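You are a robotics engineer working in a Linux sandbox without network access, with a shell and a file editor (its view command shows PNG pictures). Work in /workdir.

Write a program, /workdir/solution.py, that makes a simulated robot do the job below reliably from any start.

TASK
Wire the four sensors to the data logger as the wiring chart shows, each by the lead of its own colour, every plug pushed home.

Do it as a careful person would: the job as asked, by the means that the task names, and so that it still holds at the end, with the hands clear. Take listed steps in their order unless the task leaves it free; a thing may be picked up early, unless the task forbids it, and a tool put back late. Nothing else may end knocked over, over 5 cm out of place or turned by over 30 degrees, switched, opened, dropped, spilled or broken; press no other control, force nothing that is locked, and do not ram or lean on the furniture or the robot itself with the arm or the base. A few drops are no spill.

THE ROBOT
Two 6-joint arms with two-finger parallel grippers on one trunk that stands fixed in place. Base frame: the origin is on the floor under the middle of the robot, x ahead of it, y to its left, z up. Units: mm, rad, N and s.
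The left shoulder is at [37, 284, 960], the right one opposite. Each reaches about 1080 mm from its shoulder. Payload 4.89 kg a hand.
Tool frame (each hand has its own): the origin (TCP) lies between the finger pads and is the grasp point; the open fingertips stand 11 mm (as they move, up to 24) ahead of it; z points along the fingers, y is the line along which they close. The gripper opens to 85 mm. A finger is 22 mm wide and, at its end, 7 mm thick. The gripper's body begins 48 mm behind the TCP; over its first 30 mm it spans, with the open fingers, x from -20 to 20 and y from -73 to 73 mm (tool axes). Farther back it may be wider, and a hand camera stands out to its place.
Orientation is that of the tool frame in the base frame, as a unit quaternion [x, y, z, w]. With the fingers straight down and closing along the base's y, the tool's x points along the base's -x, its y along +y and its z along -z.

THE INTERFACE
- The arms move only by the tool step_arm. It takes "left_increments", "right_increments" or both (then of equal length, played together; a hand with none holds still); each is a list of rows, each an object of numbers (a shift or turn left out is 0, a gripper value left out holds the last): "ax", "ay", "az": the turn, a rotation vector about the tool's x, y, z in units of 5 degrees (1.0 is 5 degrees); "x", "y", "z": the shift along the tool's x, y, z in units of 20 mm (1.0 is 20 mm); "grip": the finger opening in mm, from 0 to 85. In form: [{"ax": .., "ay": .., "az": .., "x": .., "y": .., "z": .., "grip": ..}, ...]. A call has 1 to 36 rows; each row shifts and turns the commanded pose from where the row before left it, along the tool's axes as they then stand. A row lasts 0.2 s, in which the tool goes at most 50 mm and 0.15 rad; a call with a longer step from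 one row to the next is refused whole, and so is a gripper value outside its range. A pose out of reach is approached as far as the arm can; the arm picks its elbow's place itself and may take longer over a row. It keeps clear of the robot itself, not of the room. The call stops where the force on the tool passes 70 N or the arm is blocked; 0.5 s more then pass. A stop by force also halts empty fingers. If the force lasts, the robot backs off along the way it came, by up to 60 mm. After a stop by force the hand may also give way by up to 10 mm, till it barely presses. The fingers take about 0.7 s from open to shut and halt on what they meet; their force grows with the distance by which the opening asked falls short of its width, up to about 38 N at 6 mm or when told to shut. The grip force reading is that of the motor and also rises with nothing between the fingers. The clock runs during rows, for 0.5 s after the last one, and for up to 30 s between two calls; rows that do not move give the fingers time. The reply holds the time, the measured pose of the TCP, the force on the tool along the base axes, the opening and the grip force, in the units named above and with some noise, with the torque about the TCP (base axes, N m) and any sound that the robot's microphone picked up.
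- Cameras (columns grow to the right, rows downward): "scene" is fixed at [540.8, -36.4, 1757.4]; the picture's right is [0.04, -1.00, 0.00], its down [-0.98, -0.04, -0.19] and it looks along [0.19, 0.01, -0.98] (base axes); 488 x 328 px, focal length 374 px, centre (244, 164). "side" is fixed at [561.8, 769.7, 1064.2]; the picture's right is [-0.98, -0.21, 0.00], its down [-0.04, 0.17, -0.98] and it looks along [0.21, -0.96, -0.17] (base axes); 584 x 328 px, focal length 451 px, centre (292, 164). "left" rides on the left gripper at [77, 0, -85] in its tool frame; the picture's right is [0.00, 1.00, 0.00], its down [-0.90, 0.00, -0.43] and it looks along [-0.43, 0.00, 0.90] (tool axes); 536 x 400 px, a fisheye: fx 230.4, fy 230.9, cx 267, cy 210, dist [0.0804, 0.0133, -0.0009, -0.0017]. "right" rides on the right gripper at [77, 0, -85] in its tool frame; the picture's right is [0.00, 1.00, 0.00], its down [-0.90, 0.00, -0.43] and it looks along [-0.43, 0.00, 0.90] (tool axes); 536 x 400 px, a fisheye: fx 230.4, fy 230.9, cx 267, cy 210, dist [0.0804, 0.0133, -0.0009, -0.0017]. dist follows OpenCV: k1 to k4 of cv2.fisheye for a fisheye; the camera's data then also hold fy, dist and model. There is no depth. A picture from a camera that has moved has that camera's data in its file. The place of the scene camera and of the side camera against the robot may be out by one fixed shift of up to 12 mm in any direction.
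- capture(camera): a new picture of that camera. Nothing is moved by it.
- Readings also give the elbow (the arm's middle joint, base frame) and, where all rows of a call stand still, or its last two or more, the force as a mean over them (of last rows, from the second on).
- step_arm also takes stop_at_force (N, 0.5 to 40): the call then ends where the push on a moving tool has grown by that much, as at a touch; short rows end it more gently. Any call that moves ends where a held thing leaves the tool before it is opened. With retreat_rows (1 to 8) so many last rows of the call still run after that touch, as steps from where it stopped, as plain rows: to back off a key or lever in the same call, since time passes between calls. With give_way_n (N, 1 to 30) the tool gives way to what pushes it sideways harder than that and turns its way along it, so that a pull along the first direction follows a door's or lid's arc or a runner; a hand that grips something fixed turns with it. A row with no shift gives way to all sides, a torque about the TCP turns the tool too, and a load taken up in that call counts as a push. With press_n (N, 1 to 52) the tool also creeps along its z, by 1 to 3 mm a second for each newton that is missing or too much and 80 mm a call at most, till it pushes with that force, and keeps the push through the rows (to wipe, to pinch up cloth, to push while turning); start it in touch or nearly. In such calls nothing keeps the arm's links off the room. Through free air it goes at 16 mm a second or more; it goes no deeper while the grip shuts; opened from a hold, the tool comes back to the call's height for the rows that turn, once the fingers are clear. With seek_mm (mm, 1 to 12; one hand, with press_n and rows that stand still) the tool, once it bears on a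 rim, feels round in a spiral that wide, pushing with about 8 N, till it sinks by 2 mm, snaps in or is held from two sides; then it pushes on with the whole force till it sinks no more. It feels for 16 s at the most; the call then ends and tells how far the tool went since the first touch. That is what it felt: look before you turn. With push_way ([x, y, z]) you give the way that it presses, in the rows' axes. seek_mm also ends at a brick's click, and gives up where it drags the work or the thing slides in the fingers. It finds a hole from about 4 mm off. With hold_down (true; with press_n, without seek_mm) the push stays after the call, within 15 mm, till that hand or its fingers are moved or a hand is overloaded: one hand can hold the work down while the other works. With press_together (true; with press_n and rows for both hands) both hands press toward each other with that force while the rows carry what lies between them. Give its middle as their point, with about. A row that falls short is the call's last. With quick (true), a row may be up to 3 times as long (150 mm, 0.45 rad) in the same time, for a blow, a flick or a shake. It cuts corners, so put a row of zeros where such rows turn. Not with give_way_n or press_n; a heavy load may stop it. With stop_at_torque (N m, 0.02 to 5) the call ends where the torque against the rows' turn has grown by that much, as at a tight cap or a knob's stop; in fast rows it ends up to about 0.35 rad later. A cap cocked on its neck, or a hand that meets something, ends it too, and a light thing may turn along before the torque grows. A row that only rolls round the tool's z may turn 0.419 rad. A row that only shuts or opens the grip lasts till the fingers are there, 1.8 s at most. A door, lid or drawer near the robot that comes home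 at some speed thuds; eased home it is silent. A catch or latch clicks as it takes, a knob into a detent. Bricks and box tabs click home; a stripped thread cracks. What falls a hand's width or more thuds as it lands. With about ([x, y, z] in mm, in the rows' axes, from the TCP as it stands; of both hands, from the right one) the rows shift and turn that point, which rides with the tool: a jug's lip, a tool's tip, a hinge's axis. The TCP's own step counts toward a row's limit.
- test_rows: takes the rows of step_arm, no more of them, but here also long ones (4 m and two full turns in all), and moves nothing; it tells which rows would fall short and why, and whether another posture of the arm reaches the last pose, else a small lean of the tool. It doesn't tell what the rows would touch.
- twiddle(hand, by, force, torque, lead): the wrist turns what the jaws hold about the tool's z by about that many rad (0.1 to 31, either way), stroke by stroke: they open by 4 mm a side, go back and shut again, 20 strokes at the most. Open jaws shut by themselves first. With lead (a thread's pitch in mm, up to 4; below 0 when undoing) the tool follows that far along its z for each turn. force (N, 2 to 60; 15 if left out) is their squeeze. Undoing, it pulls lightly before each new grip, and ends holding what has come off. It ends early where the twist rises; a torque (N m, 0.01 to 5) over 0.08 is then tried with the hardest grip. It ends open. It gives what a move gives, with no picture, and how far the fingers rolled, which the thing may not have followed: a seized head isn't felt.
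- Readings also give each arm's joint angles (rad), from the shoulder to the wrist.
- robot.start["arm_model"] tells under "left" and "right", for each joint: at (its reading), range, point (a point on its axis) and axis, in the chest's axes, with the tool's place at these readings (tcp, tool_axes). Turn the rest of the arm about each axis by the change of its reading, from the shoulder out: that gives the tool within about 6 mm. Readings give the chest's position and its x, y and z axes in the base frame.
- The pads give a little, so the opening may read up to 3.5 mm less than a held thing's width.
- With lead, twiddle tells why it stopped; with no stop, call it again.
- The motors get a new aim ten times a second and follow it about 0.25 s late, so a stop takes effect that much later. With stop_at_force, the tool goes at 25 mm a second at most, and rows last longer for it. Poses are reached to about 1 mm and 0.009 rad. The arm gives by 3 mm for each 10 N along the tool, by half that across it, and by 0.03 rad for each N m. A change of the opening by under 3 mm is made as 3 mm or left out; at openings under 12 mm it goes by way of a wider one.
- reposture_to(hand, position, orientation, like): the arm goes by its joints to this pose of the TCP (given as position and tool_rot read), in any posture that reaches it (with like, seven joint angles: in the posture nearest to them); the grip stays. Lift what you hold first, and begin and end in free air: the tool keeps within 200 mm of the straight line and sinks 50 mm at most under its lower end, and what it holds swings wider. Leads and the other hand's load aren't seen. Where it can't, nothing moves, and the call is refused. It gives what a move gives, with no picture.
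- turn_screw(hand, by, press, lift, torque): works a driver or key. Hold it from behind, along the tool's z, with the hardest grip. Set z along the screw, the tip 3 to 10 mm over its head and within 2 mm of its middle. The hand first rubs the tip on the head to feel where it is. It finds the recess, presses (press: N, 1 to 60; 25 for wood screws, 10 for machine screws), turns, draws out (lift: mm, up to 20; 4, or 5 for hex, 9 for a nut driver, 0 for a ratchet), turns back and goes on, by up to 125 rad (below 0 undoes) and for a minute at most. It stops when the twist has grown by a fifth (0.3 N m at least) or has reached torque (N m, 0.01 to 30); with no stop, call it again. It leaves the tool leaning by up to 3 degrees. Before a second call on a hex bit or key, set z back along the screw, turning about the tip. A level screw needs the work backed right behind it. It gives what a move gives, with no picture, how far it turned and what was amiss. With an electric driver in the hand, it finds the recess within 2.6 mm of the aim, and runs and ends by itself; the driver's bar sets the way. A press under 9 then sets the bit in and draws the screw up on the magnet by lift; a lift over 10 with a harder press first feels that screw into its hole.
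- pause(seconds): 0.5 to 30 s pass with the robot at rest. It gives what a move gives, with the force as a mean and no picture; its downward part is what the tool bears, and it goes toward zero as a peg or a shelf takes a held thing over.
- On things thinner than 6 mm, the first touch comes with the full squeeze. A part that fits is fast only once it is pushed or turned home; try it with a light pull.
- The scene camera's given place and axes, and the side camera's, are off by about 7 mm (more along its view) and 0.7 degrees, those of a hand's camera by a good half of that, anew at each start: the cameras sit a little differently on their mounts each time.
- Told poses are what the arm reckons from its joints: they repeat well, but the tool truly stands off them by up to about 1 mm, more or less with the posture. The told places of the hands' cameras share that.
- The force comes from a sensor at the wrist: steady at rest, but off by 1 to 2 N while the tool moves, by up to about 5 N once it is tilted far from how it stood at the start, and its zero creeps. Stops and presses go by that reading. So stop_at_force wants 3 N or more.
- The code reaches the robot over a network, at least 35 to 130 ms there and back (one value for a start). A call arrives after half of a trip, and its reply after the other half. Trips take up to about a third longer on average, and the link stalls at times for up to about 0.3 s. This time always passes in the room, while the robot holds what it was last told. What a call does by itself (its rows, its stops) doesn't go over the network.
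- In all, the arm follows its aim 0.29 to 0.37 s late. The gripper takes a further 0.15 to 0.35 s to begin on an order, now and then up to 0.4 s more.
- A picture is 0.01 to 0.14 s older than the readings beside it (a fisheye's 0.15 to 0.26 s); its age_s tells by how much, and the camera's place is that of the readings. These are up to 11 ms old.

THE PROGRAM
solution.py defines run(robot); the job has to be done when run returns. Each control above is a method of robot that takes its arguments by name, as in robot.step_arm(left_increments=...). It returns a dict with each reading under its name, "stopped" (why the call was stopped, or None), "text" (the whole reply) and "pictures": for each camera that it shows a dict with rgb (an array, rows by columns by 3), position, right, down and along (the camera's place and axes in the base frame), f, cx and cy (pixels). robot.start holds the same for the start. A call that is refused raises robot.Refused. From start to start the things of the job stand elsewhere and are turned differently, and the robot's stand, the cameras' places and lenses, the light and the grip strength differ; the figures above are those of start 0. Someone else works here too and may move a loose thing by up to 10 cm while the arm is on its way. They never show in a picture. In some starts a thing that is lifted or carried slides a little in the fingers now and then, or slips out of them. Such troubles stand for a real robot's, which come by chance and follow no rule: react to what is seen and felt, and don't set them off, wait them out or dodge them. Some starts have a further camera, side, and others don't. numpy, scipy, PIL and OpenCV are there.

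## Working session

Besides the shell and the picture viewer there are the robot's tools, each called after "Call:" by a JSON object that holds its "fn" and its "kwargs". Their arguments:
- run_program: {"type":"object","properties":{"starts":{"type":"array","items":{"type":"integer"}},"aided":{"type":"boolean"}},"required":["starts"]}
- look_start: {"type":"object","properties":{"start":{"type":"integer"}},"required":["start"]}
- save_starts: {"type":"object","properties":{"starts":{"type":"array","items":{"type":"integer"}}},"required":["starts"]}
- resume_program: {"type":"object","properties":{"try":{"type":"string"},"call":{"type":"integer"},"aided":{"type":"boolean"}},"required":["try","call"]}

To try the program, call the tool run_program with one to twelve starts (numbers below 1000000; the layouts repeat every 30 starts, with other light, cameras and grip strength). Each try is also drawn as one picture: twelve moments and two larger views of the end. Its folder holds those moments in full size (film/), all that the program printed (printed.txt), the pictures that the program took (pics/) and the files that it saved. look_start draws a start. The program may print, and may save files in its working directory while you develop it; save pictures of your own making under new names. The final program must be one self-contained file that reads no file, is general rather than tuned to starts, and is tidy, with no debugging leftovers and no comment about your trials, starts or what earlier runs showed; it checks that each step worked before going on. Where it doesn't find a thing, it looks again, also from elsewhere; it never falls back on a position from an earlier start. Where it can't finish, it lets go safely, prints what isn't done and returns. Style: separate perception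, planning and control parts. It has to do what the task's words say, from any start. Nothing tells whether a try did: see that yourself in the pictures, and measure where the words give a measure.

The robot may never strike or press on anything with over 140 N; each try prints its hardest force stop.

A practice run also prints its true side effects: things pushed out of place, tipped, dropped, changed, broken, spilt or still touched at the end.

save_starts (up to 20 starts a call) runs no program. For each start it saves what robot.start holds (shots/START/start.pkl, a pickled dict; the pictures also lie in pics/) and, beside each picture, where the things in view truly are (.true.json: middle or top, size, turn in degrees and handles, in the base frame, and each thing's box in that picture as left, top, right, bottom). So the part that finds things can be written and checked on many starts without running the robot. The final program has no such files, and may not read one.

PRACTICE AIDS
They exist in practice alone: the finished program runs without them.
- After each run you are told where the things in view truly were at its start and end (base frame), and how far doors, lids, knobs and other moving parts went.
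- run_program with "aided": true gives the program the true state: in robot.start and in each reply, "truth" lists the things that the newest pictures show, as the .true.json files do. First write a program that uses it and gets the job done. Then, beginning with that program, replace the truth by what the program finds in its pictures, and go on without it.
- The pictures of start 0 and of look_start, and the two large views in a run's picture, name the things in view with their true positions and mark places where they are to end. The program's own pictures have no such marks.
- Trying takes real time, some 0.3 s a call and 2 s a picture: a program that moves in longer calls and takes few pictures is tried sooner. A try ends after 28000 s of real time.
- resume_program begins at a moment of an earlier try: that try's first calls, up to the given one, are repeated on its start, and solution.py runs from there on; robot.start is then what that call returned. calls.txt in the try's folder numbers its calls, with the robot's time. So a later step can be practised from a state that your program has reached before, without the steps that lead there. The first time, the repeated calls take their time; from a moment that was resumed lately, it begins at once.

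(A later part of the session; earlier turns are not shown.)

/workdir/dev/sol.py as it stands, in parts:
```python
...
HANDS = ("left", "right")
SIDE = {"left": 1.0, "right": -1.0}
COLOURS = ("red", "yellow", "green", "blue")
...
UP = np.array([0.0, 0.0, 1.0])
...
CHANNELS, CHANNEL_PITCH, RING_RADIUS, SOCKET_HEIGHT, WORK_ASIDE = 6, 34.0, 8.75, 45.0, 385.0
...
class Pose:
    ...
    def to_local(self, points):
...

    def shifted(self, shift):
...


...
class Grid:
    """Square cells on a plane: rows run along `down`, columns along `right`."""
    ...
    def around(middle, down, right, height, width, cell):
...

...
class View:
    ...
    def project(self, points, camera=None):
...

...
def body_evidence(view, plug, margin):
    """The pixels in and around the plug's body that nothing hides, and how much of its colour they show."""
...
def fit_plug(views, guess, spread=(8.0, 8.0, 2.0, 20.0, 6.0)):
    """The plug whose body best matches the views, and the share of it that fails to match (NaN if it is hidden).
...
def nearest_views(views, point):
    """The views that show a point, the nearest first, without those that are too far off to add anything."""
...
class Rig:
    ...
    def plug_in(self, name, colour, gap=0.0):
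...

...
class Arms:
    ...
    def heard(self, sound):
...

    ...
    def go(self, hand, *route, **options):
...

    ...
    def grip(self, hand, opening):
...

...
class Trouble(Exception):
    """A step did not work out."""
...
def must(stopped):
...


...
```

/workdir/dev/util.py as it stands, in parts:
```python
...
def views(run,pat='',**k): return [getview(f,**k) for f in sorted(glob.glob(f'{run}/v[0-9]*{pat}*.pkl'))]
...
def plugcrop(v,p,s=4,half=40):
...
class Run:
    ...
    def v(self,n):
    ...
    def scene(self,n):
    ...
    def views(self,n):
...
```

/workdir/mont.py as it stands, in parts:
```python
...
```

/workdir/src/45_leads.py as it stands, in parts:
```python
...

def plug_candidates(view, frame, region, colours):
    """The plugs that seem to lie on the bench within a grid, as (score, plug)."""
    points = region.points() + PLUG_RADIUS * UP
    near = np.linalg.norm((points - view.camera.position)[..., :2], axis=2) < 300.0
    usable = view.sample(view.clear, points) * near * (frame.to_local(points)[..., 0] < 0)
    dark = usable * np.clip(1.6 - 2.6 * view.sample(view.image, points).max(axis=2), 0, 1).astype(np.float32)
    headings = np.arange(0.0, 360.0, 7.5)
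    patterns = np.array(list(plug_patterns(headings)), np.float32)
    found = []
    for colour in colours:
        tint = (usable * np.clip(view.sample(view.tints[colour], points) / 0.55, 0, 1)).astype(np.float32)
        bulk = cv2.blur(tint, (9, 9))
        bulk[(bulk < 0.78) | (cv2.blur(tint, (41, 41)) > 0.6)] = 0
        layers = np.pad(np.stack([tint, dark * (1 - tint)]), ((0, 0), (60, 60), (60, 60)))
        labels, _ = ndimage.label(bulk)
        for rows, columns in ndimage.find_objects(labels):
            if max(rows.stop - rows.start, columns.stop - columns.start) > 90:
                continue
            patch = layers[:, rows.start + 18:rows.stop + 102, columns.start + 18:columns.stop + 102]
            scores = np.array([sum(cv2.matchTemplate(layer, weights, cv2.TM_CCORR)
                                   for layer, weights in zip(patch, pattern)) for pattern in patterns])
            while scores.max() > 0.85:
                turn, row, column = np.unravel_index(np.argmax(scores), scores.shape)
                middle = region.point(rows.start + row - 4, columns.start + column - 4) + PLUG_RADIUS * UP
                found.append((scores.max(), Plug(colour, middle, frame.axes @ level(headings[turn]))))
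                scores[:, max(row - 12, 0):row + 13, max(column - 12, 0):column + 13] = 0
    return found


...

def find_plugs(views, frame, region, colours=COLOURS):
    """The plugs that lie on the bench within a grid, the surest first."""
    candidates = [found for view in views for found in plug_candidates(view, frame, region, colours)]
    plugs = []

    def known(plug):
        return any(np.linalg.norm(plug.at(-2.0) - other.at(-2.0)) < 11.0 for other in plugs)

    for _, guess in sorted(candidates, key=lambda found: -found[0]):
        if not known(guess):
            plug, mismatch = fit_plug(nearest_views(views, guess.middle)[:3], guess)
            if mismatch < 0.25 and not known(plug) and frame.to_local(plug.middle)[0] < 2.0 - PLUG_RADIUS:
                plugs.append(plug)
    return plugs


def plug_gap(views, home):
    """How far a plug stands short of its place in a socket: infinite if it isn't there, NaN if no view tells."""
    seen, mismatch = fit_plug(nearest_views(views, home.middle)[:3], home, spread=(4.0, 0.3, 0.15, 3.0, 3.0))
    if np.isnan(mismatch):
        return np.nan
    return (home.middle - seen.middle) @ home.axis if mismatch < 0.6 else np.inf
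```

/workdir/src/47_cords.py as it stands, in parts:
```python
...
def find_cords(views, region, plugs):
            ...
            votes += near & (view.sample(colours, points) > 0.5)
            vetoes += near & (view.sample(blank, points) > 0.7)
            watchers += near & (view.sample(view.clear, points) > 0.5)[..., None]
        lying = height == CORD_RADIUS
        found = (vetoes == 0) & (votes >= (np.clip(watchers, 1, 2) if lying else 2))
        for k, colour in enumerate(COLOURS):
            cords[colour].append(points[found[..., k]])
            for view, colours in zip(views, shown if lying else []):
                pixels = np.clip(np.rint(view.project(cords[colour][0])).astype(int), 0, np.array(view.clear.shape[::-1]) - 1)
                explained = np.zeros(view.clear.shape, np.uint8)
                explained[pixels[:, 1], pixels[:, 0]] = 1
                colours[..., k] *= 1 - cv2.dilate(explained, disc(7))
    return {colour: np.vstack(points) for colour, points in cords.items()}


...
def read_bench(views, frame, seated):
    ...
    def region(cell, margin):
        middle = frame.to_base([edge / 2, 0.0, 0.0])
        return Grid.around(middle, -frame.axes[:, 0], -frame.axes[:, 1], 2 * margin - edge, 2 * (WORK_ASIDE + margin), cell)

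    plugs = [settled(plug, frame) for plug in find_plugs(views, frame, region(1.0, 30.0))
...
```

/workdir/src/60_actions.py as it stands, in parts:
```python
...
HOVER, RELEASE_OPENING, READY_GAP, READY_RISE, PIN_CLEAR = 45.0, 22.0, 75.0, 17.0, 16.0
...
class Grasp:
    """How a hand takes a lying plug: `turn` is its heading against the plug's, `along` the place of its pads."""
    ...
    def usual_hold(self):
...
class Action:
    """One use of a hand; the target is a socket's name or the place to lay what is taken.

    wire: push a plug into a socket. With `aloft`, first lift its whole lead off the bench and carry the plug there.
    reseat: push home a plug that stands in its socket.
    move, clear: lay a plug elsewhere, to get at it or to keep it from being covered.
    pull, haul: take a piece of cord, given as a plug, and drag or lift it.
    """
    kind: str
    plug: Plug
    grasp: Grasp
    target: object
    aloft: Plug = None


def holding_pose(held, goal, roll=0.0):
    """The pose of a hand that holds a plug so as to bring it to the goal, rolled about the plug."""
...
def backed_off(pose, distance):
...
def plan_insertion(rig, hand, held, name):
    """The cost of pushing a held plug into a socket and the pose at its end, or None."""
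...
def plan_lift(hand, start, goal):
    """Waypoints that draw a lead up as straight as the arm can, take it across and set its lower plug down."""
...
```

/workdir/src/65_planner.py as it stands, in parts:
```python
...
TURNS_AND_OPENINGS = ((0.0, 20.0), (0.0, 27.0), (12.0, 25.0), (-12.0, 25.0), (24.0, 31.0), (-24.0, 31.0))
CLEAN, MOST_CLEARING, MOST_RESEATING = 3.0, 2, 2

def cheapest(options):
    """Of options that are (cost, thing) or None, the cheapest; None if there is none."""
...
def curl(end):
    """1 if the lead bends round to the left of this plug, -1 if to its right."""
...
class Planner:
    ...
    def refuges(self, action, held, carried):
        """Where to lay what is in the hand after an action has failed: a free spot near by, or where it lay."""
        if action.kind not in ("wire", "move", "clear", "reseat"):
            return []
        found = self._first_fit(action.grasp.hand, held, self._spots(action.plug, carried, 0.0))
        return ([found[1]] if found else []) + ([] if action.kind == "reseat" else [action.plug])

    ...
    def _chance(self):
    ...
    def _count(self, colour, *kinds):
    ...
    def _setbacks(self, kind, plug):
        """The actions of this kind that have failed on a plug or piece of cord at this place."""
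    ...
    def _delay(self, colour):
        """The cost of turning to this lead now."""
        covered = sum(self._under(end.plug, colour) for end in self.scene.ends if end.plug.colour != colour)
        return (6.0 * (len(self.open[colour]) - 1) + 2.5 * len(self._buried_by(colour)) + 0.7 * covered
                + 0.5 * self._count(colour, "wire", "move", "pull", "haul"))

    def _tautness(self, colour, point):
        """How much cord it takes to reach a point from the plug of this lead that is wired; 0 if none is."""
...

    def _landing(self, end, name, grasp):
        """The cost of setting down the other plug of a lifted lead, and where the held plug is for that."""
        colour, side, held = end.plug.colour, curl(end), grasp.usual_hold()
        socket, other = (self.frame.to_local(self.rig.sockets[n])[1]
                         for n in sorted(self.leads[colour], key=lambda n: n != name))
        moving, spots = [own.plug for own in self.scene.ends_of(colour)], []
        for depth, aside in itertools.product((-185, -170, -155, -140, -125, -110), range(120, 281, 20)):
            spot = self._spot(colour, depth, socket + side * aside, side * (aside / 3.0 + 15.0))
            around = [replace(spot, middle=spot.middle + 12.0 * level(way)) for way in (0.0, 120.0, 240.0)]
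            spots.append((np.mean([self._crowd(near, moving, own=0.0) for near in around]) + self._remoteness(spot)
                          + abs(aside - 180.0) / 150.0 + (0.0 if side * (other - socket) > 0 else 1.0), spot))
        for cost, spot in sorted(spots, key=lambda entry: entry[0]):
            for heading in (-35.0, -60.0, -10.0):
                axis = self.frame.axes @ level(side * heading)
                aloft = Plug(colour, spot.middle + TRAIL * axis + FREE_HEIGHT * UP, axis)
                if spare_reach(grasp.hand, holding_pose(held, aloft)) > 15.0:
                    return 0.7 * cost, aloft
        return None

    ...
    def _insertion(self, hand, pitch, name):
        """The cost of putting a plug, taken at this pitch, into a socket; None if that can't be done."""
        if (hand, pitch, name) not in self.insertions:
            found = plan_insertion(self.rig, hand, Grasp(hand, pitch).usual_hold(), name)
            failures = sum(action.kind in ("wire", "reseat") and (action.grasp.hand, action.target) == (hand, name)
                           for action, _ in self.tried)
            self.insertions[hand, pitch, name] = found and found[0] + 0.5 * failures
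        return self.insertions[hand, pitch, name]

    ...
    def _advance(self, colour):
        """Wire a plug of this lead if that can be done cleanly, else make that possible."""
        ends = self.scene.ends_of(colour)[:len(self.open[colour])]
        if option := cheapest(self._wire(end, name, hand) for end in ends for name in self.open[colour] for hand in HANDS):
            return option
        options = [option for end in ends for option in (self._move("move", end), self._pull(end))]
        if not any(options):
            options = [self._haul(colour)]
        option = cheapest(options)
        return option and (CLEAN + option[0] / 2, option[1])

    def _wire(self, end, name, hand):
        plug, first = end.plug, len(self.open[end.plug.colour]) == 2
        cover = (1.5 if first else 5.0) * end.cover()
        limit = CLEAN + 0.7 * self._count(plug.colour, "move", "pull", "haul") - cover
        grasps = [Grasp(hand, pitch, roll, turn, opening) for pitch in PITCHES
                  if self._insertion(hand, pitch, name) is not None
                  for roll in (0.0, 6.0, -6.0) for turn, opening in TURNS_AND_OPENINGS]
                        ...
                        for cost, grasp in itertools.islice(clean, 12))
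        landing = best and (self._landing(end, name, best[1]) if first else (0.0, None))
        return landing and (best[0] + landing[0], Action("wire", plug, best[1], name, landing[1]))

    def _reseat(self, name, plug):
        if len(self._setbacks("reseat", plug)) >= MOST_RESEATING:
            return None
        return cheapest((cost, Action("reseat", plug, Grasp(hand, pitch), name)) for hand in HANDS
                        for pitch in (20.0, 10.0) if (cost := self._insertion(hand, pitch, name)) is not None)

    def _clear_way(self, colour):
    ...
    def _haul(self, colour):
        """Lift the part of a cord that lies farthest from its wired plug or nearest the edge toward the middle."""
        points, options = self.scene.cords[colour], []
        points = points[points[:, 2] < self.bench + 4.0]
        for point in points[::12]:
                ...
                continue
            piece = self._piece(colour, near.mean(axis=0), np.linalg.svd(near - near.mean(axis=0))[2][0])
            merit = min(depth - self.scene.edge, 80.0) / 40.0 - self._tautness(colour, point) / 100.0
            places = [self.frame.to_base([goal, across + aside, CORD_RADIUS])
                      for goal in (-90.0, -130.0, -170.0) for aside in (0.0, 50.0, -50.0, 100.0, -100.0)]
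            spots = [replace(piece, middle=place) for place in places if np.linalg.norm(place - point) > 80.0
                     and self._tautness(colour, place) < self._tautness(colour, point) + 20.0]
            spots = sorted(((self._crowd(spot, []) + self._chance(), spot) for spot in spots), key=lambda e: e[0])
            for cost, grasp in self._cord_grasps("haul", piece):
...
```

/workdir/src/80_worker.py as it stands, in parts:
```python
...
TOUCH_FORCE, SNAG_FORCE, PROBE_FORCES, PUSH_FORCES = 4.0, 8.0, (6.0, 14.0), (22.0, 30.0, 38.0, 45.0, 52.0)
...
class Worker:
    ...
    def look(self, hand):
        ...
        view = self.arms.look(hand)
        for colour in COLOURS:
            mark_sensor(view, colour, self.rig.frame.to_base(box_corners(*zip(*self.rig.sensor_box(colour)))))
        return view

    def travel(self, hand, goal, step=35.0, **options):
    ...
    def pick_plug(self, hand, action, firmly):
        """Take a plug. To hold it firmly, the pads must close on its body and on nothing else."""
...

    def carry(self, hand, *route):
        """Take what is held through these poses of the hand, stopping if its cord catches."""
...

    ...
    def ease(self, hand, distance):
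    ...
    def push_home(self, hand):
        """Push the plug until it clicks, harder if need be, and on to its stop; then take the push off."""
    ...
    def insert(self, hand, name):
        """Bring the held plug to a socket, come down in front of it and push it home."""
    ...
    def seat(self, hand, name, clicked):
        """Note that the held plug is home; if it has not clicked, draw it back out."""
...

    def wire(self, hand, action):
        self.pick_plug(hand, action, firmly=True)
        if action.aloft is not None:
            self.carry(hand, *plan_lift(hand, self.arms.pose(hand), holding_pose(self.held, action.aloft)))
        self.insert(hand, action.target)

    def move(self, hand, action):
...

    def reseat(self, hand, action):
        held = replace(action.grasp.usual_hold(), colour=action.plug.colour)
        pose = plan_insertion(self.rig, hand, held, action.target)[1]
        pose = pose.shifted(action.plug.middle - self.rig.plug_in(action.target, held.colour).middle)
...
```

View /workdir/runs/016_start220/film.png

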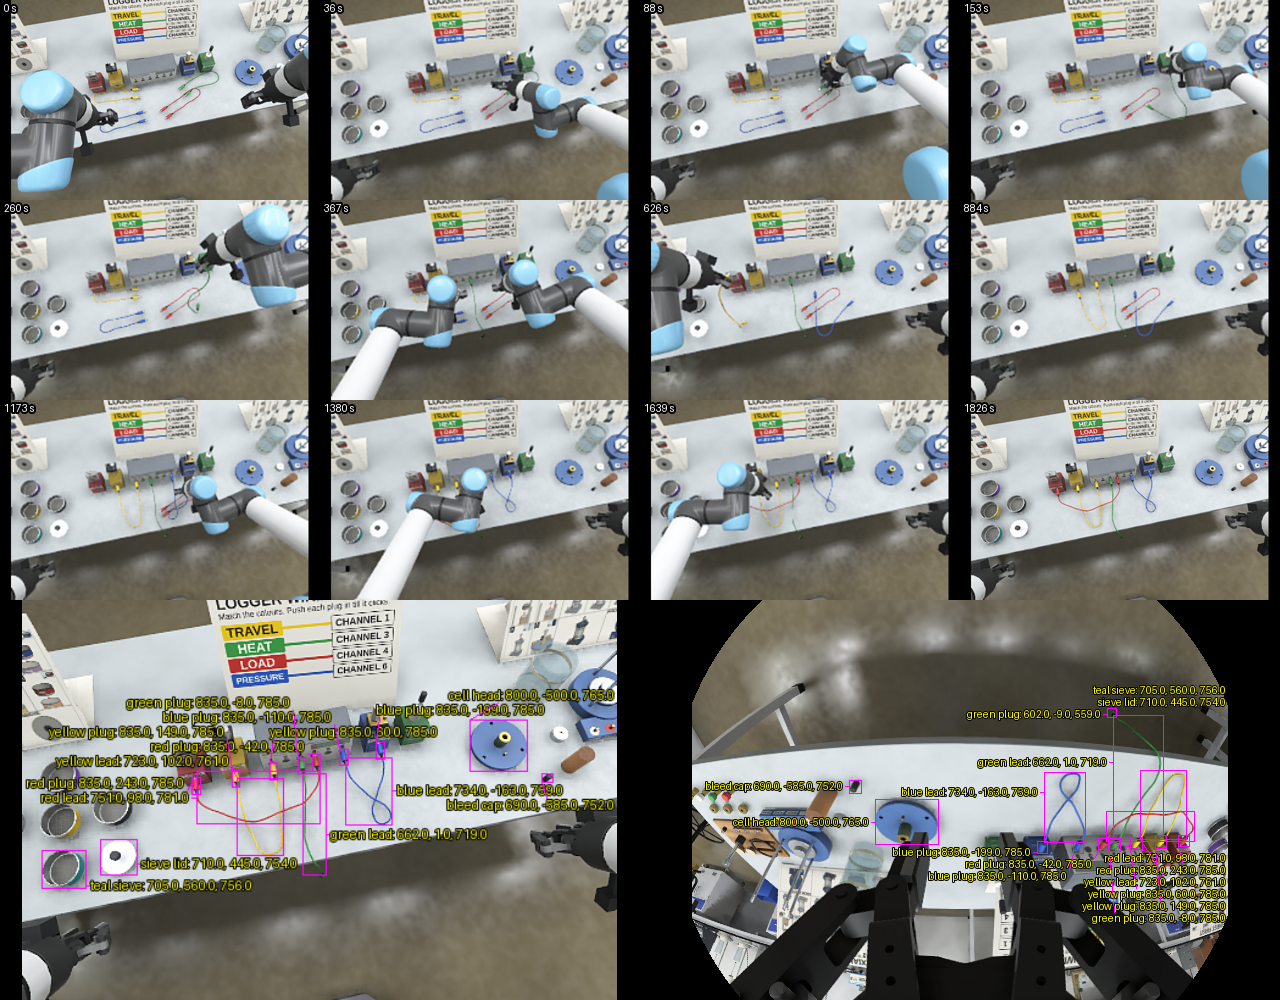

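View /workdir/runs/016_start227/film.png

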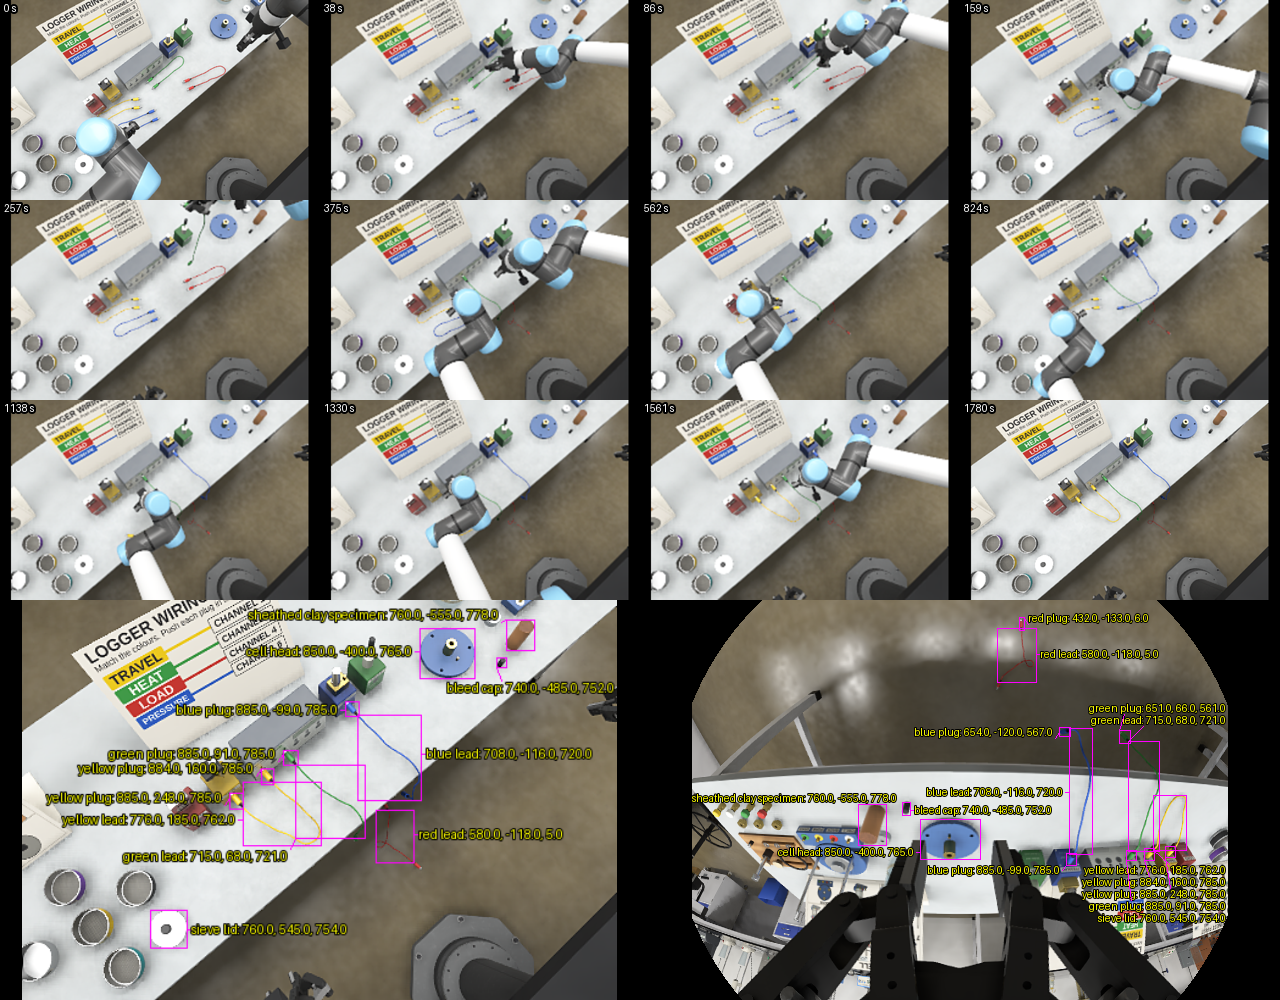

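```bash
cd /workdir; cat dev/tops.py; grep -n "scene" runs/016_start227/log.txt | head -8 | cut -c1-400; ls runs/016_start227/*.pk | head -20
```

```text
import sys; sys.path.insert(0,'/workdir/dev')
from util import *
R=Run(sys.argv[1]); sc=R.scenes(); a=int(sys.argv[2]) if len(sys.argv)>2 else 0; b=int(sys.argv[3]) if len(sys.argv)>3 else 12
ims=[R.top(n,0.8)[0] for n in sc[a:b]]
while len(ims)%3: ims.append(ims[0]*0)
cv2.imwrite('/workdir/v/a.png',np.vstack([np.hstack(ims[i:i+3]) for i in range(0,len(ims),3)]))
3:[  73.5 v20] scene (8s) calls 42 b[-152.6   88.6    7. ] h-107 y[-93.5 131.    7. ] h-122 r[-144.3 -137.7    7. ] h75 b[-192.7  100.6    7. ] h-107 r[-185.  -126.4    7. ] h74 y[-59.1 107.8   7. ] h-121 g[-69.   -4.9   7. ] h89 g[-26.5  -4.2   7. ] h89 filled [] 
20:[ 208.5 v31] scene (20s) calls 83 g[-116.3 -182.8   10.8] h-48 t-6 y[-93.4 131.2   7. ] h-123 b[-152.3   88.5    7. ] h-107 b[-192.4  100.6    7. ] h-107 r[-185.1 -126.7    7. ] h74 y[-58.6 107.9   7. ] h-123 g[-47.4  20.6   7. ] h2 r[-144.3 -137.7    7. ] h76 X[2] b[ -50.5 -410.5   14. ] h1 t3 b[ -37.8 -412.4   13.2] h-4 t9 filled [] 
32:[ 314.8 v38] scene (8s) calls 114 g[-147.6 -188.8    9.7] h-99 t-7 y[-93.5 130.9   7. ] h-122 b[-192.5  100.6    7. ] h-107 r[-184.8 -126.4    7. ] h73 b[-152.4   88.7    7. ] h-107 y[-59.  107.8   7. ] h-121 r[-142.3 -138.3    7. ] h74 X[1] filled [3] 
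41:[ 416.7 v51] scene (29s) calls 152 b[-152.5   89.     7. ] h-106 y[-93.6 130.9   7. ] h-123 b[-192.1  101.3    7. ] h-107 y[-58.8 107.8   7. ] h-121 b[ -44.4 -411.5   13.2] h5 t11 filled [3] [1]
47:[ 505.3 v63] scene (25s) calls 181 b[-152.5   88.9    7. ] h-106 b[-192.2  101.2    7. ] h-107 y[-93.4 130.6   7. ] h-123 y[-59.  107.7   7. ] h-121 b[ -45.8 -410.7   13.7] h5 t11 filled [3] [1]
53:[ 590.1 v75] scene (26s) calls 210 b[-152.6   88.9    7. ] h-106 y[-93.6 130.9   7. ] h-123 b[-192.   101.2    7. ] h-107 y[-58.9 107.8   7. ] h-121 b[ -44.1 -411.2   13.7] h4 t12 b[ -55.3 -412.8   11.3] h12 t5 filled [3] [1]
68:[ 753.5 v90] scene (31s) calls 261 b[-165.3   47.3    7. ] h57 y[-93.6 130.9   7. ] h-123 y[-58.8 107.7   7. ] h-121 b[ -47.  -412.    12.1] h7 t10 filled [3, 'blue'] [1]
75:[ 843.4 v102] scene (32s) calls 290 b[-165.3   47.2    7. ] h57 y[-93.5 130.8   7. ] h-123 y[-58.8 107.7   7. ] h-122 b[ -48.2 -412.    12.5] h6 t10 filled [3, 'blue'] [1]
runs/016_start227/cal.pk
runs/016_start227/s020.pk
runs/016_start227/s031.pk
runs/016_start227/s038.pk
runs/016_start227/s051.pk
runs/016_start227/s063.pk
runs/016_start227/s075.pk
runs/016_start227/s090.pk
runs/016_start227/s102.pk
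runs/016_start227/s114.pk
runs/016_start227/s127.pk
runs/016_start227/s146.pk
runs/016_start227/s161.pk
runs/016_start227/s176.pk
runs/016_start227/s188.pk
runs/016_start227/s200.pk
runs/016_start227/s212.pk
runs/016_start227/s224.pk
```

```bash
cd /workdir; sed -n 60,140p dev/util.py; cat dev/evalgap.py; ls runs/016_start227/v0[34]*.pkl runs/016_start227/v05[01]*.pkl
```

```text
    return im,im2

Scene.plugs=property(lambda s:[e.plug for e in s.ends])
WIRING=dict(red=4,yellow=1,green=3,blue=6)
class Run:
    def __init__(self,r):
        self.r=r if os.path.isdir(r) else sorted(glob.glob(f'/workdir/runs/*{r}'))[-1]
        p,a,self.so,self.mo=pickle.load(open(self.r+'/cal.pk','rb')); self.fr=Pose(p,a); self.rig=Rig(self.fr,self.so,{})
    def v(self,n):
        f=glob.glob(f'{self.r}/v{n:03d}_*')[0]; v=getview(f,self.mo['left' if '_l_' in os.path.basename(f) else 'right'])
        for c in COLOURS: mark_sensor(v,c,self.fr.to_base(box_corners(*zip(*self.rig.sensor_box(c)))))
        return v
    def scenes(self): return [int(os.path.basename(f)[1:4]) for f in sorted(glob.glob(self.r+'/s[0-9]*.pk'))]
    def scene(self,n):
        d=pickle.load(open(f'{self.r}/s{n:03d}.pk','rb'))
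        ends=[LooseEnd(Plug(*p[:3]),*(p[3:] or (None,None))) for p in d['plugs']]; sc=Scene(ends,d['cords'],d.get('edge',-240.),{})
        return sc,Rig(self.fr,self.so,d['filled'])
    def rescene(self,n):
        sc,rig=self.scene(n); vs=self.views(n); 
        sc=replace(read_bench(vs,self.fr,[rig.plug_in(k,c) for k,c in rig.filled.items()]),unseated={})
        return sc,rig
    def traces(self,n,sc,s=0.8):
        a,b=topmap(self.fr,self.views(n)[:2],sc.plugs,sc.cords,s,660)
        g=Grid.around(self.fr.to_base([-120,0,4]),-self.fr.axes[:,0],-self.fr.axes[:,1],300,660,1/s)
        for e in sc.ends:
            P=np.stack(g.index(e.course)[::-1],1); cv2.polylines(b,[np.int32(P)],False,(0,0,0),1)
            for q in P[e.crossed]: cv2.circle(a,tuple(np.int32(q)),4,(0,0,0),1)
        cv2.putText(a,f'{self.r[-4:]} v{n}',(3,12),0,0.45,(255,255,255),1); return a,b
    def views(self,n):
        k=n
        while glob.glob(f'{self.r}/v{k:03d}_*closer*'): k-=1
        return [self.v(k) for k in range(k-3,n+1)]
    def top(self,n,s=0.8,both=False):
        sc,rig=self.scene(n); a,b=topmap(self.fr,self.views(n)[:2],sc.plugs,sc.cords if both else None,s,660)
        cv2.putText(a,f'{self.r[-4:]} v{n}',(3,12),0,0.45,(255,255,255),1); return [a,b] if both else [a]
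from util import *
import sol
from multiprocessing import Pool
cv2.setNumThreads(1)
def one(a):
    r,n=a; R=Run(r); vs=R.views(n); out=[]
    tr=truthplugs(*vs); vs=vs[:4] if '-4' in sys.argv else vs
    for c in COLOURS:
        for k in (WIRING[c],c):
            home=R.rig.plug_in(k,c)
            p,m=fit_plug(nearest_views(vs,home.middle)[:3],home,spread=(4.0,0.3,0.15,3.0,3.0))
            t=[x for cc,x,_ in tr if cc==c and np.linalg.norm(x-home.middle)<12]
            out.append((r[-12:],n,k,m,(home.middle-p.middle)@home.axis,(round(home.middle[0]/50+.3)*50-15-t[0][0]) if t else None))
    return out
jobs=[(r,n) for name in sys.argv[1:] if name[0]!='-' for r in sorted(glob.glob(f'/workdir/runs/*{name}')) for n in Run(r).scenes()[:13][::(1 if '015' in r else 3)]]
with Pool(2) as P: res=sum(P.map(one,jobs,4),[])
pickle.dump(res,open('/tmp/gap.pk','wb'))
for grp,name in ((lambda k:k in COLOURS,'sensor'),(lambda k:k not in COLOURS,'channel')):
    F=np.array([(x[3],x[4]-x[5]) for x in res if grp(x[2]) and x[5] is not None]); E=np.array([x[3] for x in res if grp(x[2]) and x[5] is None])
    print(name,'filled',len(F),'nan',np.isnan(F[:,0]).sum(),'mis',np.nanpercentile(F[:,0],[50,90,99,100]),'gap err',np.percentile(F[:,1],[0,1,10,50,90,99,100]),'empty',len(E),'nan',np.isnan(E).sum(),np.nanpercentile(E,[0,1,5,50]))
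for x in res:
    if (x[5] is not None and (x[3]>0.3 or abs(x[4]-x[5])>3 or x[5]>1.5)) or (x[5] is None and x[3]<0.6): print(*x[:3],'%.2f %.1f'%x[3:5],x[5])
runs/016_start227/v030_r_look_closer.pkl
runs/016_start227/v031_r_look_closer.pkl
runs/016_start227/v032_r_close_in.pkl
runs/016_start227/v033_r_see_in_hand.pkl
runs/016_start227/v034_r_sight_socket.pkl
runs/016_start227/v035_l_look_over.pkl
runs/016_start227/v036_r_look_over.pkl
runs/016_start227/v037_l_look_over.pkl
runs/016_start227/v038_r_look_over.pkl
runs/016_start227/v039_r_close_in.pkl
runs/016_start227/v040_l_look_over.pkl
runs/016_start227/v041_r_look_over.pkl
runs/016_start227/v042_l_look_over.pkl
runs/016_start227/v043_r_look_over.pkl
runs/016_start227/v044_l_look_closer.pkl
runs/016_start227/v045_l_look_closer.pkl
runs/016_start227/v046_l_look_closer.pkl
runs/016_start227/v047_l_look_closer.pkl
runs/016_start227/v048_r_look_closer.pkl
runs/016_start227/v049_r_look_closer.pkl
runs/016_start227/v050_r_look_closer.pkl
runs/016_start227/v051_r_look_closer.pkl
```

```bash
cd /workdir/dev; cat > t1.py <<'E'
from util import *
R=Run('016_start227'); vs=R.views(51); home=R.rig.plug_in(1,'yellow')
for V in (vs[:4],vs):
    nv=nearest_views(V,home.middle)[:3]
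    p,m=fit_plug(nv,home,spread=(4.0,0.3,0.15,3.0,3.0)); print([v.name for v in nv],m,R.fr.to_local(p.middle),p.axis,[body_evidence(v,p,3.0) is not None for v in nv])
ims=[plugcrop(v,p,4,50) for v in nv]
cv2.imwrite('/workdir/v/a.png',np.hstack(ims))
E
python3 t1.py
```

```text
['v042_l_look_over', 'v040_l_look_over', 'v041_r_look_over'] 1.0 [-16.91  84.35  44.93] [ 0.96 -0.04 -0.28] [True, True, True]
['v044_l_look_closer', 'v042_l_look_over', 'v048_r_look_closer'] 0.48014440433212996 [-3.58 84.95 45.01] [ 0.97 -0.07 -0.22] [True, True, True]
```

View /workdir/v/a.png

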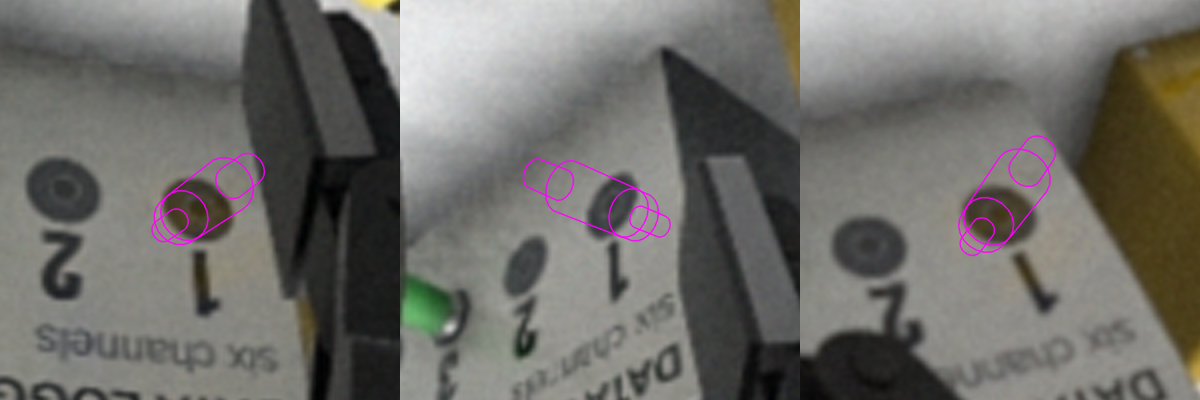

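```bash
cd /workdir; grep -n -A14 "FAULT loosen" runs/016_start233/log.txt | cut -c1-260; grep -n -B3 -A2 "pop" runs/016_start2{20,24}/log.txt | cut -c1-260 | head -40; grep -n "" runs/016_start233/calls.txt | sed -n 60,85p | cut -c1-200
```

```text
16:[ 172.6 v25]   FAULT loosen
17-[ 202.2 v29]   gap yellow 85.0 2.9
18-[ 230.6 v33]   gap yellow 85.0 2.5
19-[ 230.6 v33] scene (17s) calls 100 g[ -80.1 -136.1    7. ] h81 b[-153.4  -11.9    7. ] h-57 X[12] g[ -38.6 -142.9    7. ] h80 b[-117.9   10.2    7. ] h-58 X[11] r[-196.7 -117.1    7. ] h61 r[-160.  -137.6    7. ] h61 y[-151.3  243.     7. ] h53 y[-30.9  90.
20-[ 230.6 v33] ACTION reseat y[-17.5  85.   45. ] h0 ('left', 20.0, 0.0, 0.0, 22.0, -3.0) 1 
21-[ 256.0 v33]     step ['press', 'push_home'] {'press_n': 22.0} [824.   60.8 804.9] [-0.  19.2 -0.1] F [-21.4, 1.0, 3.1] o 12.7 
22-[ 257.7 v33]     step ['press', 'push_home'] {'press_n': 30.0} [824.3  60.6 805.2] [-0.1 18.6  0.2] F [-30.2, 2.3, 4.6] o 12.7 
23-[ 259.5 v33]     step ['press', 'push_home'] {'press_n': 38.0} [824.6  60.6 805.3] [ 0.  18.2  0.2] F [-37.3, 2.9, 5.2] o 12.7 
24-[ 261.2 v33]     step ['press', 'push_home'] {'press_n': 45.0} [826.9  60.7 805.2] [-0.1 17.9  0.2] F [-41.5, 3.0, 5.6] o 12.7 
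25-[ 263.0 v33]     step ['press', 'push_home'] {'press_n': 52.0} [829.1  60.4 805.1] [-0.1 17.7  0.2] F [-50.9, 3.7, 5.9] o 12.7 
26-[ 266.9 v33]     step ['ease', 'seat'] {} [809.4  62.4 803.6] [ 0.  20.   0.1] F [-0.1, 0.2, -1.3] o 12.4 heard: pop
27-[ 289.5 v33]   TROUBLE the plug did not click home
28-[ 299.9 v37] scene (7s) calls 124 b[-153.5  -11.9    7. ] h-57 X[14] g[ -80.3 -136.     7. ] h81 g[ -38.8 -142.9    7. ] h81 r[-160.1 -137.5    7. ] h61 b[-117.9   10.1    7. ] h-58 X[13] r[-196.6 -117.     7. ] h61 y[-149.3  240.5    7. ] h61 y[-97.9 144.6
29-[ 299.9 v37] ACTION wire y[-97.9 144.6   7. ] h65 ('left', 20.0, 0.0, 0.0, 27.0, -3.0) 1 aloft y[-91.1 220.3 467. ] h-35
30-[ 323.9 v38]   close_in shift [ 2.   2.7 -0. ] raised 0.2
runs/016_start220/log.txt-15-[ 154.6 v23]     step ['press', 'push_home'] {'press_n': 30.0} [ 824.4 -293.8  806.2] [-0.  13.4 -0.3] F [-28.3, -1.9, 6.3] o 12.8 heard: snap
runs/016_start220/log.txt-16-[ 156.3 v23]     step ['press', 'push_home'] {'press_n': 30.0} [ 824.9 -293.8  806.1] [ 0.1 13.2 -0.4] F [-27.5, -2.0, 6.0] o 12.8 
runs/016_start220/log.txt-17-[ 157.6 v23]   FAULT unplug
runs/016_start220/log.txt:18:[ 160.4 v23]     step ['ease', '_seat'] {} [ 796.1 -293.8  804.8] [ 0.1 15.1 -0.2] F [0.7, 0.0, 0.4] o 12.8 heard: pop
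runs/016_start220/log.txt-19-[ 177.3 v27]   gap green -267.0 inf
runs/016_start220/log.txt-20-[ 206.4 v31]   gap green -267.0 inf
--
runs/016_start220/log.txt-74-[ 784.4 v83]     step ['press', 'push_home'] {'press_n': 30.0} [824.7 148.6 806.1] [ 0.2 17.9  0.3] F [-29.5, 3.0, 5.4] o 12.8 heard: snap
runs/016_start220/log.txt-75-[ 786.1 v83]     step ['press', 'push_home'] {'press_n': 30.0} [824.7 148.7 806.1] [ 0.  17.8  0.2] F [-29.3, 3.0, 4.4] o 12.8 
runs/016_start220/log.txt-76-[ 787.4 v83]   FAULT unplug
runs/016_start220/log.txt:77:[ 790.1 v83]     step ['ease', '_seat'] {} [795.1 148.  806.4] [ 0.2 19.6 -0.2] F [0.6, -0.1, 1.1] o 12.8 heard: pop
runs/016_start220/log.txt-78-[ 806.0 v87]   gap yellow 174.0 inf
runs/016_start220/log.txt-79-[ 855.8 v99]   okgap yellow 85.0 -0.6
--
runs/016_start224/log.txt-15-[ 166.3 v25]     step ['press', 'push_home'] {'press_n': 30.0} [874.2  92.2 804.8] [-0.  23.5 -0.2] F [-26.6, -7.8, 2.5] o 13.6 heard: snap
runs/016_start224/log.txt-16-[ 168.0 v25]     step ['press', 'push_home'] {'press_n': 30.0} [876.1  92.  805. ] [-0.  23.4 -0.2] F [-27.0, -7.6, 2.1] o 13.6 
runs/016_start224/log.txt-17-[ 169.3 v25]   FAULT unplug
runs/016_start224/log.txt:18:[ 171.9 v25]     step ['ease', '_seat'] {} [846.2  92.1 804.5] [-0.1 24.8  0.1] F [1.5, 0.3, -0.2] o 13.6 heard: pop
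runs/016_start224/log.txt-19-[ 188.2 v29]   gap green 17.0 inf
runs/016_start224/log.txt-20-[ 218.7 v33]   gap green 17.0 inf
60:60 153.1 s capture
61:61 154.6 s step_arm
62:62 154.7 s capture
63:63 158.8 s step_arm
64:64 160.0 s step_arm
65:65 161.1 s step_arm
66:66 162.3 s step_arm
67:67 164.2 s step_arm
68:68 165.9 s step_arm
69:69 167.7 s step_arm
70:70 169.5 s step_arm
71:71 171.2 s step_arm
72:72 172.6 s step_arm
73:73 173.9 s step_arm
74:74 175.3 s step_arm
75:75 176.8 s step_arm
76:76 178.2 s step_arm
77:77 179.5 s step_arm
78:78 181.0 s step_arm
79:79 182.3 s step_arm
80:80 183.7 s step_arm
81:81 185.1 s step_arm
82:82 187.0 s step_arm
83:83 193.2 s step_arm
84:84 195.6 s step_arm
85:85 199.2 s step_arm
```

```bash
cd /workdir; cp -r src dev/src_016; python3 - <<'E'
import sys; sys.path.insert(0,'dev'); from ed import sub
sub('45_leads.py','''    return (home.middle - seen.middle) @ home.axis if mismatch < 0.6 else np.inf
''','''    gap = (home.middle - seen.middle) @ home.axis
    return gap if mismatch < 0.55 and gap > -4.5 else np.inf
''')
sub('45_leads.py','def plug_candidates(view, frame, region, colours):','def plug_candidates(view, frame, region):')
sub('45_leads.py','    for colour in colours:\n        tint =','    for colour in COLOURS:\n        tint =')
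sub('45_leads.py','def find_plugs(views, frame, region, colours=COLOURS):','def find_plugs(views, frame, region):')
sub('45_leads.py','plug_candidates(view, frame, region, colours)]','plug_candidates(view, frame, region)]')
sub('47_cords.py','''        return Grid.around(middle, -frame.axes[:, 0], -frame.axes[:, 1], 2 * margin - edge, 2 * (WORK_ASIDE + margin), cell)
''','''        return Grid.around(middle, -frame.axes[:, 0], -frame.axes[:, 1], 2 * margin - edge, 2 * WORK_ASIDE, cell)
''')
sub('47_cords.py','''                pixels = np.clip(np.rint(view.project(cords[colour][0])).astype(int), 0, np.array(view.clear.shape[::-1]) - 1)
                explained = np.zeros(view.clear.shape, np.uint8)
                explained[pixels[:, 1], pixels[:, 0]] = 1
''','''                columns, rows = np.rint(view.project(cords[colour][0])).astype(int).T
                explained = np.zeros(view.clear.shape, np.uint8)
                explained[np.clip(rows, 0, len(explained) - 1), np.clip(columns, 0, explained.shape[1] - 1)] = 1
''')
sub('60_actions.py','''    reseat: push home a plug that stands in its socket.
''','''    reseat: push home a plug that stands in its socket.
    rewire: pull a plug out of its socket and wire it anew, so that the other plug of its lead comes to lie well.
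''')
sub('65_planner.py','CLEAN, MOST_CLEARING, MOST_RESEATING = 3.0, 2, 2','CLEAN, LAST_RESORT, MOST_CLEARING, MOST_RESEATING = 3.0, 14.0, 2, 2')
sub('65_planner.py','''        if action.kind not in ("wire", "move", "clear", "reseat"):
            return []
''','''        if action.kind in ("pull", "haul"):
            return []
''')
sub('65_planner.py','''([] if action.kind == "reseat" else [action.plug])''','''([] if action.kind in ("reseat", "rewire") else [action.plug])''')
sub('65_planner.py','''                + 0.5 * self._count(colour, "wire", "move", "pull", "haul"))''','''                + 0.5 * self._count(colour, "wire", "rewire", "move", "pull", "haul"))''')
sub('65_planner.py','''    def _landing(self, end, name, grasp):
        """The cost of setting down the other plug of a lifted lead, and where the held plug is for that."""
        colour, side, held = end.plug.colour, curl(end), grasp.usual_hold()
''','''    def _landing(self, colour, side, name, grasp):
        """The cost of setting down the other plug of a lifted lead on one side, and where the held plug is for that."""
        held = grasp.usual_hold()
''')
sub('65_planner.py','''action.kind in ("wire", "reseat") and (action.grasp.hand, action.target) == (hand, name)
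                           for action, _ in self.tried)''','''action.grasp.hand == hand and action.target == name
                           for action, _ in self.tried if not isinstance(action.target, Plug))''')
sub('65_planner.py','''        if not any(options):
            options = [self._haul(colour)]
        option = cheapest(options)
''','''        options += [self._rewire(colour, name) for name in self.leads[colour] if name in self.rig.filled]
        option = cheapest(options) or self._haul(colour)
''')
sub('65_planner.py','''(self._landing(end, name, best[1]) if first else (0.0, None))''','''(self._landing(plug.colour, curl(end), name, best[1]) if first else (0.0, None))''')
sub('65_planner.py','''    def _reseat(self, name, plug):
        if len(self._setbacks("reseat", plug)) >= MOST_RESEATING:
            return None
        return cheapest((cost, Action("reseat", plug, Grasp(hand, pitch), name)) for hand in HANDS
                        for pitch in (20.0, 10.0) if (cost := self._insertion(hand, pitch, name)) is not None)
''','''    def _socket_grasps(self, name):
        """The grasps on a plug that stands in this socket, as (cost, grasp)."""
        return [(cost, Grasp(hand, pitch)) for hand in HANDS for pitch in (20.0, 10.0)
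                if (cost := self._insertion(hand, pitch, name)) is not None]

    def _reseat(self, name, plug):
        if len(self._setbacks("reseat", plug)) >= MOST_RESEATING:
            return None
        return cheapest((cost, Action("reseat", plug, grasp, name)) for cost, grasp in self._socket_grasps(name))

    def _rewire(self, colour, name):
        """The last resort for a half wired lead whose other plug is not to be had."""
        reluctance = (LAST_RESORT * (1 + self._count(colour, "rewire"))
                      - 1.5 * self._count(colour, "wire", "move", "pull"))
        return cheapest((reluctance + cost + landing[0] + self._chance(),
                         Action("rewire", self.rig.plug_in(name, colour), grasp, name, landing[1]))
                        for cost, grasp in self._socket_grasps(name) for side in SIDE.values()
                        if (landing := self._landing(colour, side, name, grasp)))
''')
sub('65_planner.py','''        """Lift the part of a cord that lies farthest from its wired plug or nearest the edge toward the middle."""
''','''        """Lift a cord whose plugs are not to be had toward the middle, best by a part that lies near the edge."""
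''')
sub('65_planner.py','''            merit = min(depth - self.scene.edge, 80.0) / 40.0 - self._tautness(colour, point) / 100.0
''','''            merit = min(depth - self.scene.edge, 80.0) / 40.0
''')
sub('65_planner.py','''            spots = [replace(piece, middle=place) for place in places if np.linalg.norm(place - point) > 80.0
                     and self._tautness(colour, place) < self._tautness(colour, point) + 20.0]
''','''            spots = [replace(piece, middle=place) for place in places if np.linalg.norm(place - point) > 80.0]
''')
sub('65_planner.py','''        options += [self._rewire(colour, name) for name in self.leads[colour] if name in self.rig.filled]
        option = cheapest(options) or self._haul(colour)
''','''        wired = [name for name in self.leads[colour] if name in self.rig.filled]
        if wired:
            options.append(self._rewire(colour, wired[0]))
        elif not any(options):
            options.append(self._haul(colour))
        option = cheapest(options)
''')
sub('80_worker.py','''    def wire(self, hand, action):
        self.pick_plug(hand, action, firmly=True)
        if action.aloft is not None:
            self.carry(hand, *plan_lift(hand, self.arms.pose(hand), holding_pose(self.held, action.aloft)))
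        self.insert(hand, action.target)
''','''    def lift_lead(self, hand, aloft):
        self.carry(hand, *plan_lift(hand, self.arms.pose(hand), holding_pose(self.held, aloft)))

    # ---- the actions

    def wire(self, hand, action):
        self.pick_plug(hand, action, firmly=True)
        if action.aloft is not None:
            self.lift_lead(hand, action.aloft)
        self.insert(hand, action.target)

    def reseat(self, hand, action):
        self.pick_standing(hand, action)
        self.seat(hand, action.target, self.push_home(hand))

    def rewire(self, hand, action):
        self.pick_standing(hand, action)
        self.ease(hand, 22.0)
        if not self.arms.heard("pop"):
            self.held = None
            raise Trouble("the plug did not come out")
        del self.rig.filled[action.target]
        self.carry(hand, self.arms.pose(hand).shifted(READY_RISE * UP - 110.0 * self.rig.inward))
        self.lift_lead(hand, action.aloft)
        self.insert(hand, action.target)
''')
s=open('src/80_worker.py').read()
i=s.rindex('\n    def reseat(self, hand, action):\n        held')
open('src/80_worker.py','w').write(s[:i])
sub('80_worker.py','''    def carry(self, hand, *route):''','''    def pick_standing(self, hand, action):
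        """Take a plug that stands in a socket."""
        held = replace(action.grasp.usual_hold(), colour=action.plug.colour)
        pose = plan_insertion(self.rig, hand, held, action.target)[1]
        pose = pose.shifted(action.plug.middle - self.rig.plug_in(action.target, held.colour).middle)
        self.travel(hand, backed_off(pose, HOVER), grip=RELEASE_OPENING)
        must(self.arms.go(hand, pose, step=5.0, stop_at_force=SNAG_FORCE))
        if not 10.5 < self.arms.grip(hand, 0.0) < 15.0:
            raise Trouble("the fingers did not close on the plug")
        self.held = held
        self.arms.sounds.clear()

    def carry(self, hand, *route):''')
E
python3 build.py; tail -30 src/80_worker.py; cat dev/pl.py
```

```text
        self.pick_standing(hand, action)
        self.seat(hand, action.target, self.push_home(hand))

    def rewire(self, hand, action):
        self.pick_standing(hand, action)
        self.ease(hand, 22.0)
        if not self.arms.heard("pop"):
            self.held = None
            raise Trouble("the plug did not come out")
        del self.rig.filled[action.target]
        self.carry(hand, self.arms.pose(hand).shifted(READY_RISE * UP - 110.0 * self.rig.inward))
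        self.lift_lead(hand, action.aloft)
        self.insert(hand, action.target)

    def move(self, hand, action):
        self.pick_plug(hand, action, firmly=False)
        self.lay_down(hand, action.target)

    clear = move

    def pull(self, hand, action):
        self.pick_cord(hand, action)
        start = self.arms.pose(hand)
        goal = start.shifted(action.target.middle - action.plug.middle)
        self.carry(hand, start.shifted(DRAG_HEIGHT * UP), goal.shifted(DRAG_HEIGHT * UP))
        self.touch_down(hand, goal)

    def haul(self, hand, action):
        self.pick_cord(hand, action)
        self.lay_down(hand, action.target)
import sys; sys.path.insert(0,'/workdir/dev')
from util import *
np.set_printoptions(precision=0)
ims=[]
for a in sys.argv[1:]:
    r,n=a.split(':'); n=int(n); R=Run(r); sc,rig=R.rescene(n); t=time.time()
    P=Planner(rig,sc,WIRING,[],np.random.default_rng(0)); ac=P.next_action(); L=rig.frame.to_local
    f=lambda p: f'{p.colour[0]}{L(p.middle)} h{heading_of(p.axis):.0f}' if isinstance(p,Plug) else p
    print(a,'%.1fs'%(time.time()-t),{c[0]:round(P._delay(c),1) for c in COLOURS if P.open[c]},ac and (ac.kind,f(ac.plug),tuple(vars(ac.grasp).values()),f(ac.target),f(ac.aloft)))
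    im,_=R.traces(n,sc); g=Grid.around(R.fr.to_base([-120,0,4]),-R.fr.axes[:,0],-R.fr.axes[:,1],300,660,1/0.8); px=lambda p:tuple(np.int32(g.index(p)[::-1]))
    if ac:
        cv2.circle(im,px(ac.plug.middle),12,(0,0,0),1)
        cv2.line(im,px(ac.plug.middle),px(ac.target.middle if isinstance(ac.target,Plug) else rig.sockets[ac.target]),(0,0,0),1)
        if isinstance(ac.target,Plug): cv2.arrowedLine(im,px(ac.target.at(-25)),px(ac.target.at(25)),(0,0,0),2)
        if ac.aloft: cv2.drawMarker(im,px(ac.aloft.at(-TRAIL)),(0,0,0),0,16,2)
        cv2.putText(im,ac.kind,(90,12),0,0.45,(255,255,255),1)
    ims.append(im)
while len(ims)%3: ims.append(ims[0]*0)
cv2.imwrite('/workdir/v/a.png',np.vstack([np.hstack(ims[i:i+3]) for i in range(0,len(ims),3)]))
```

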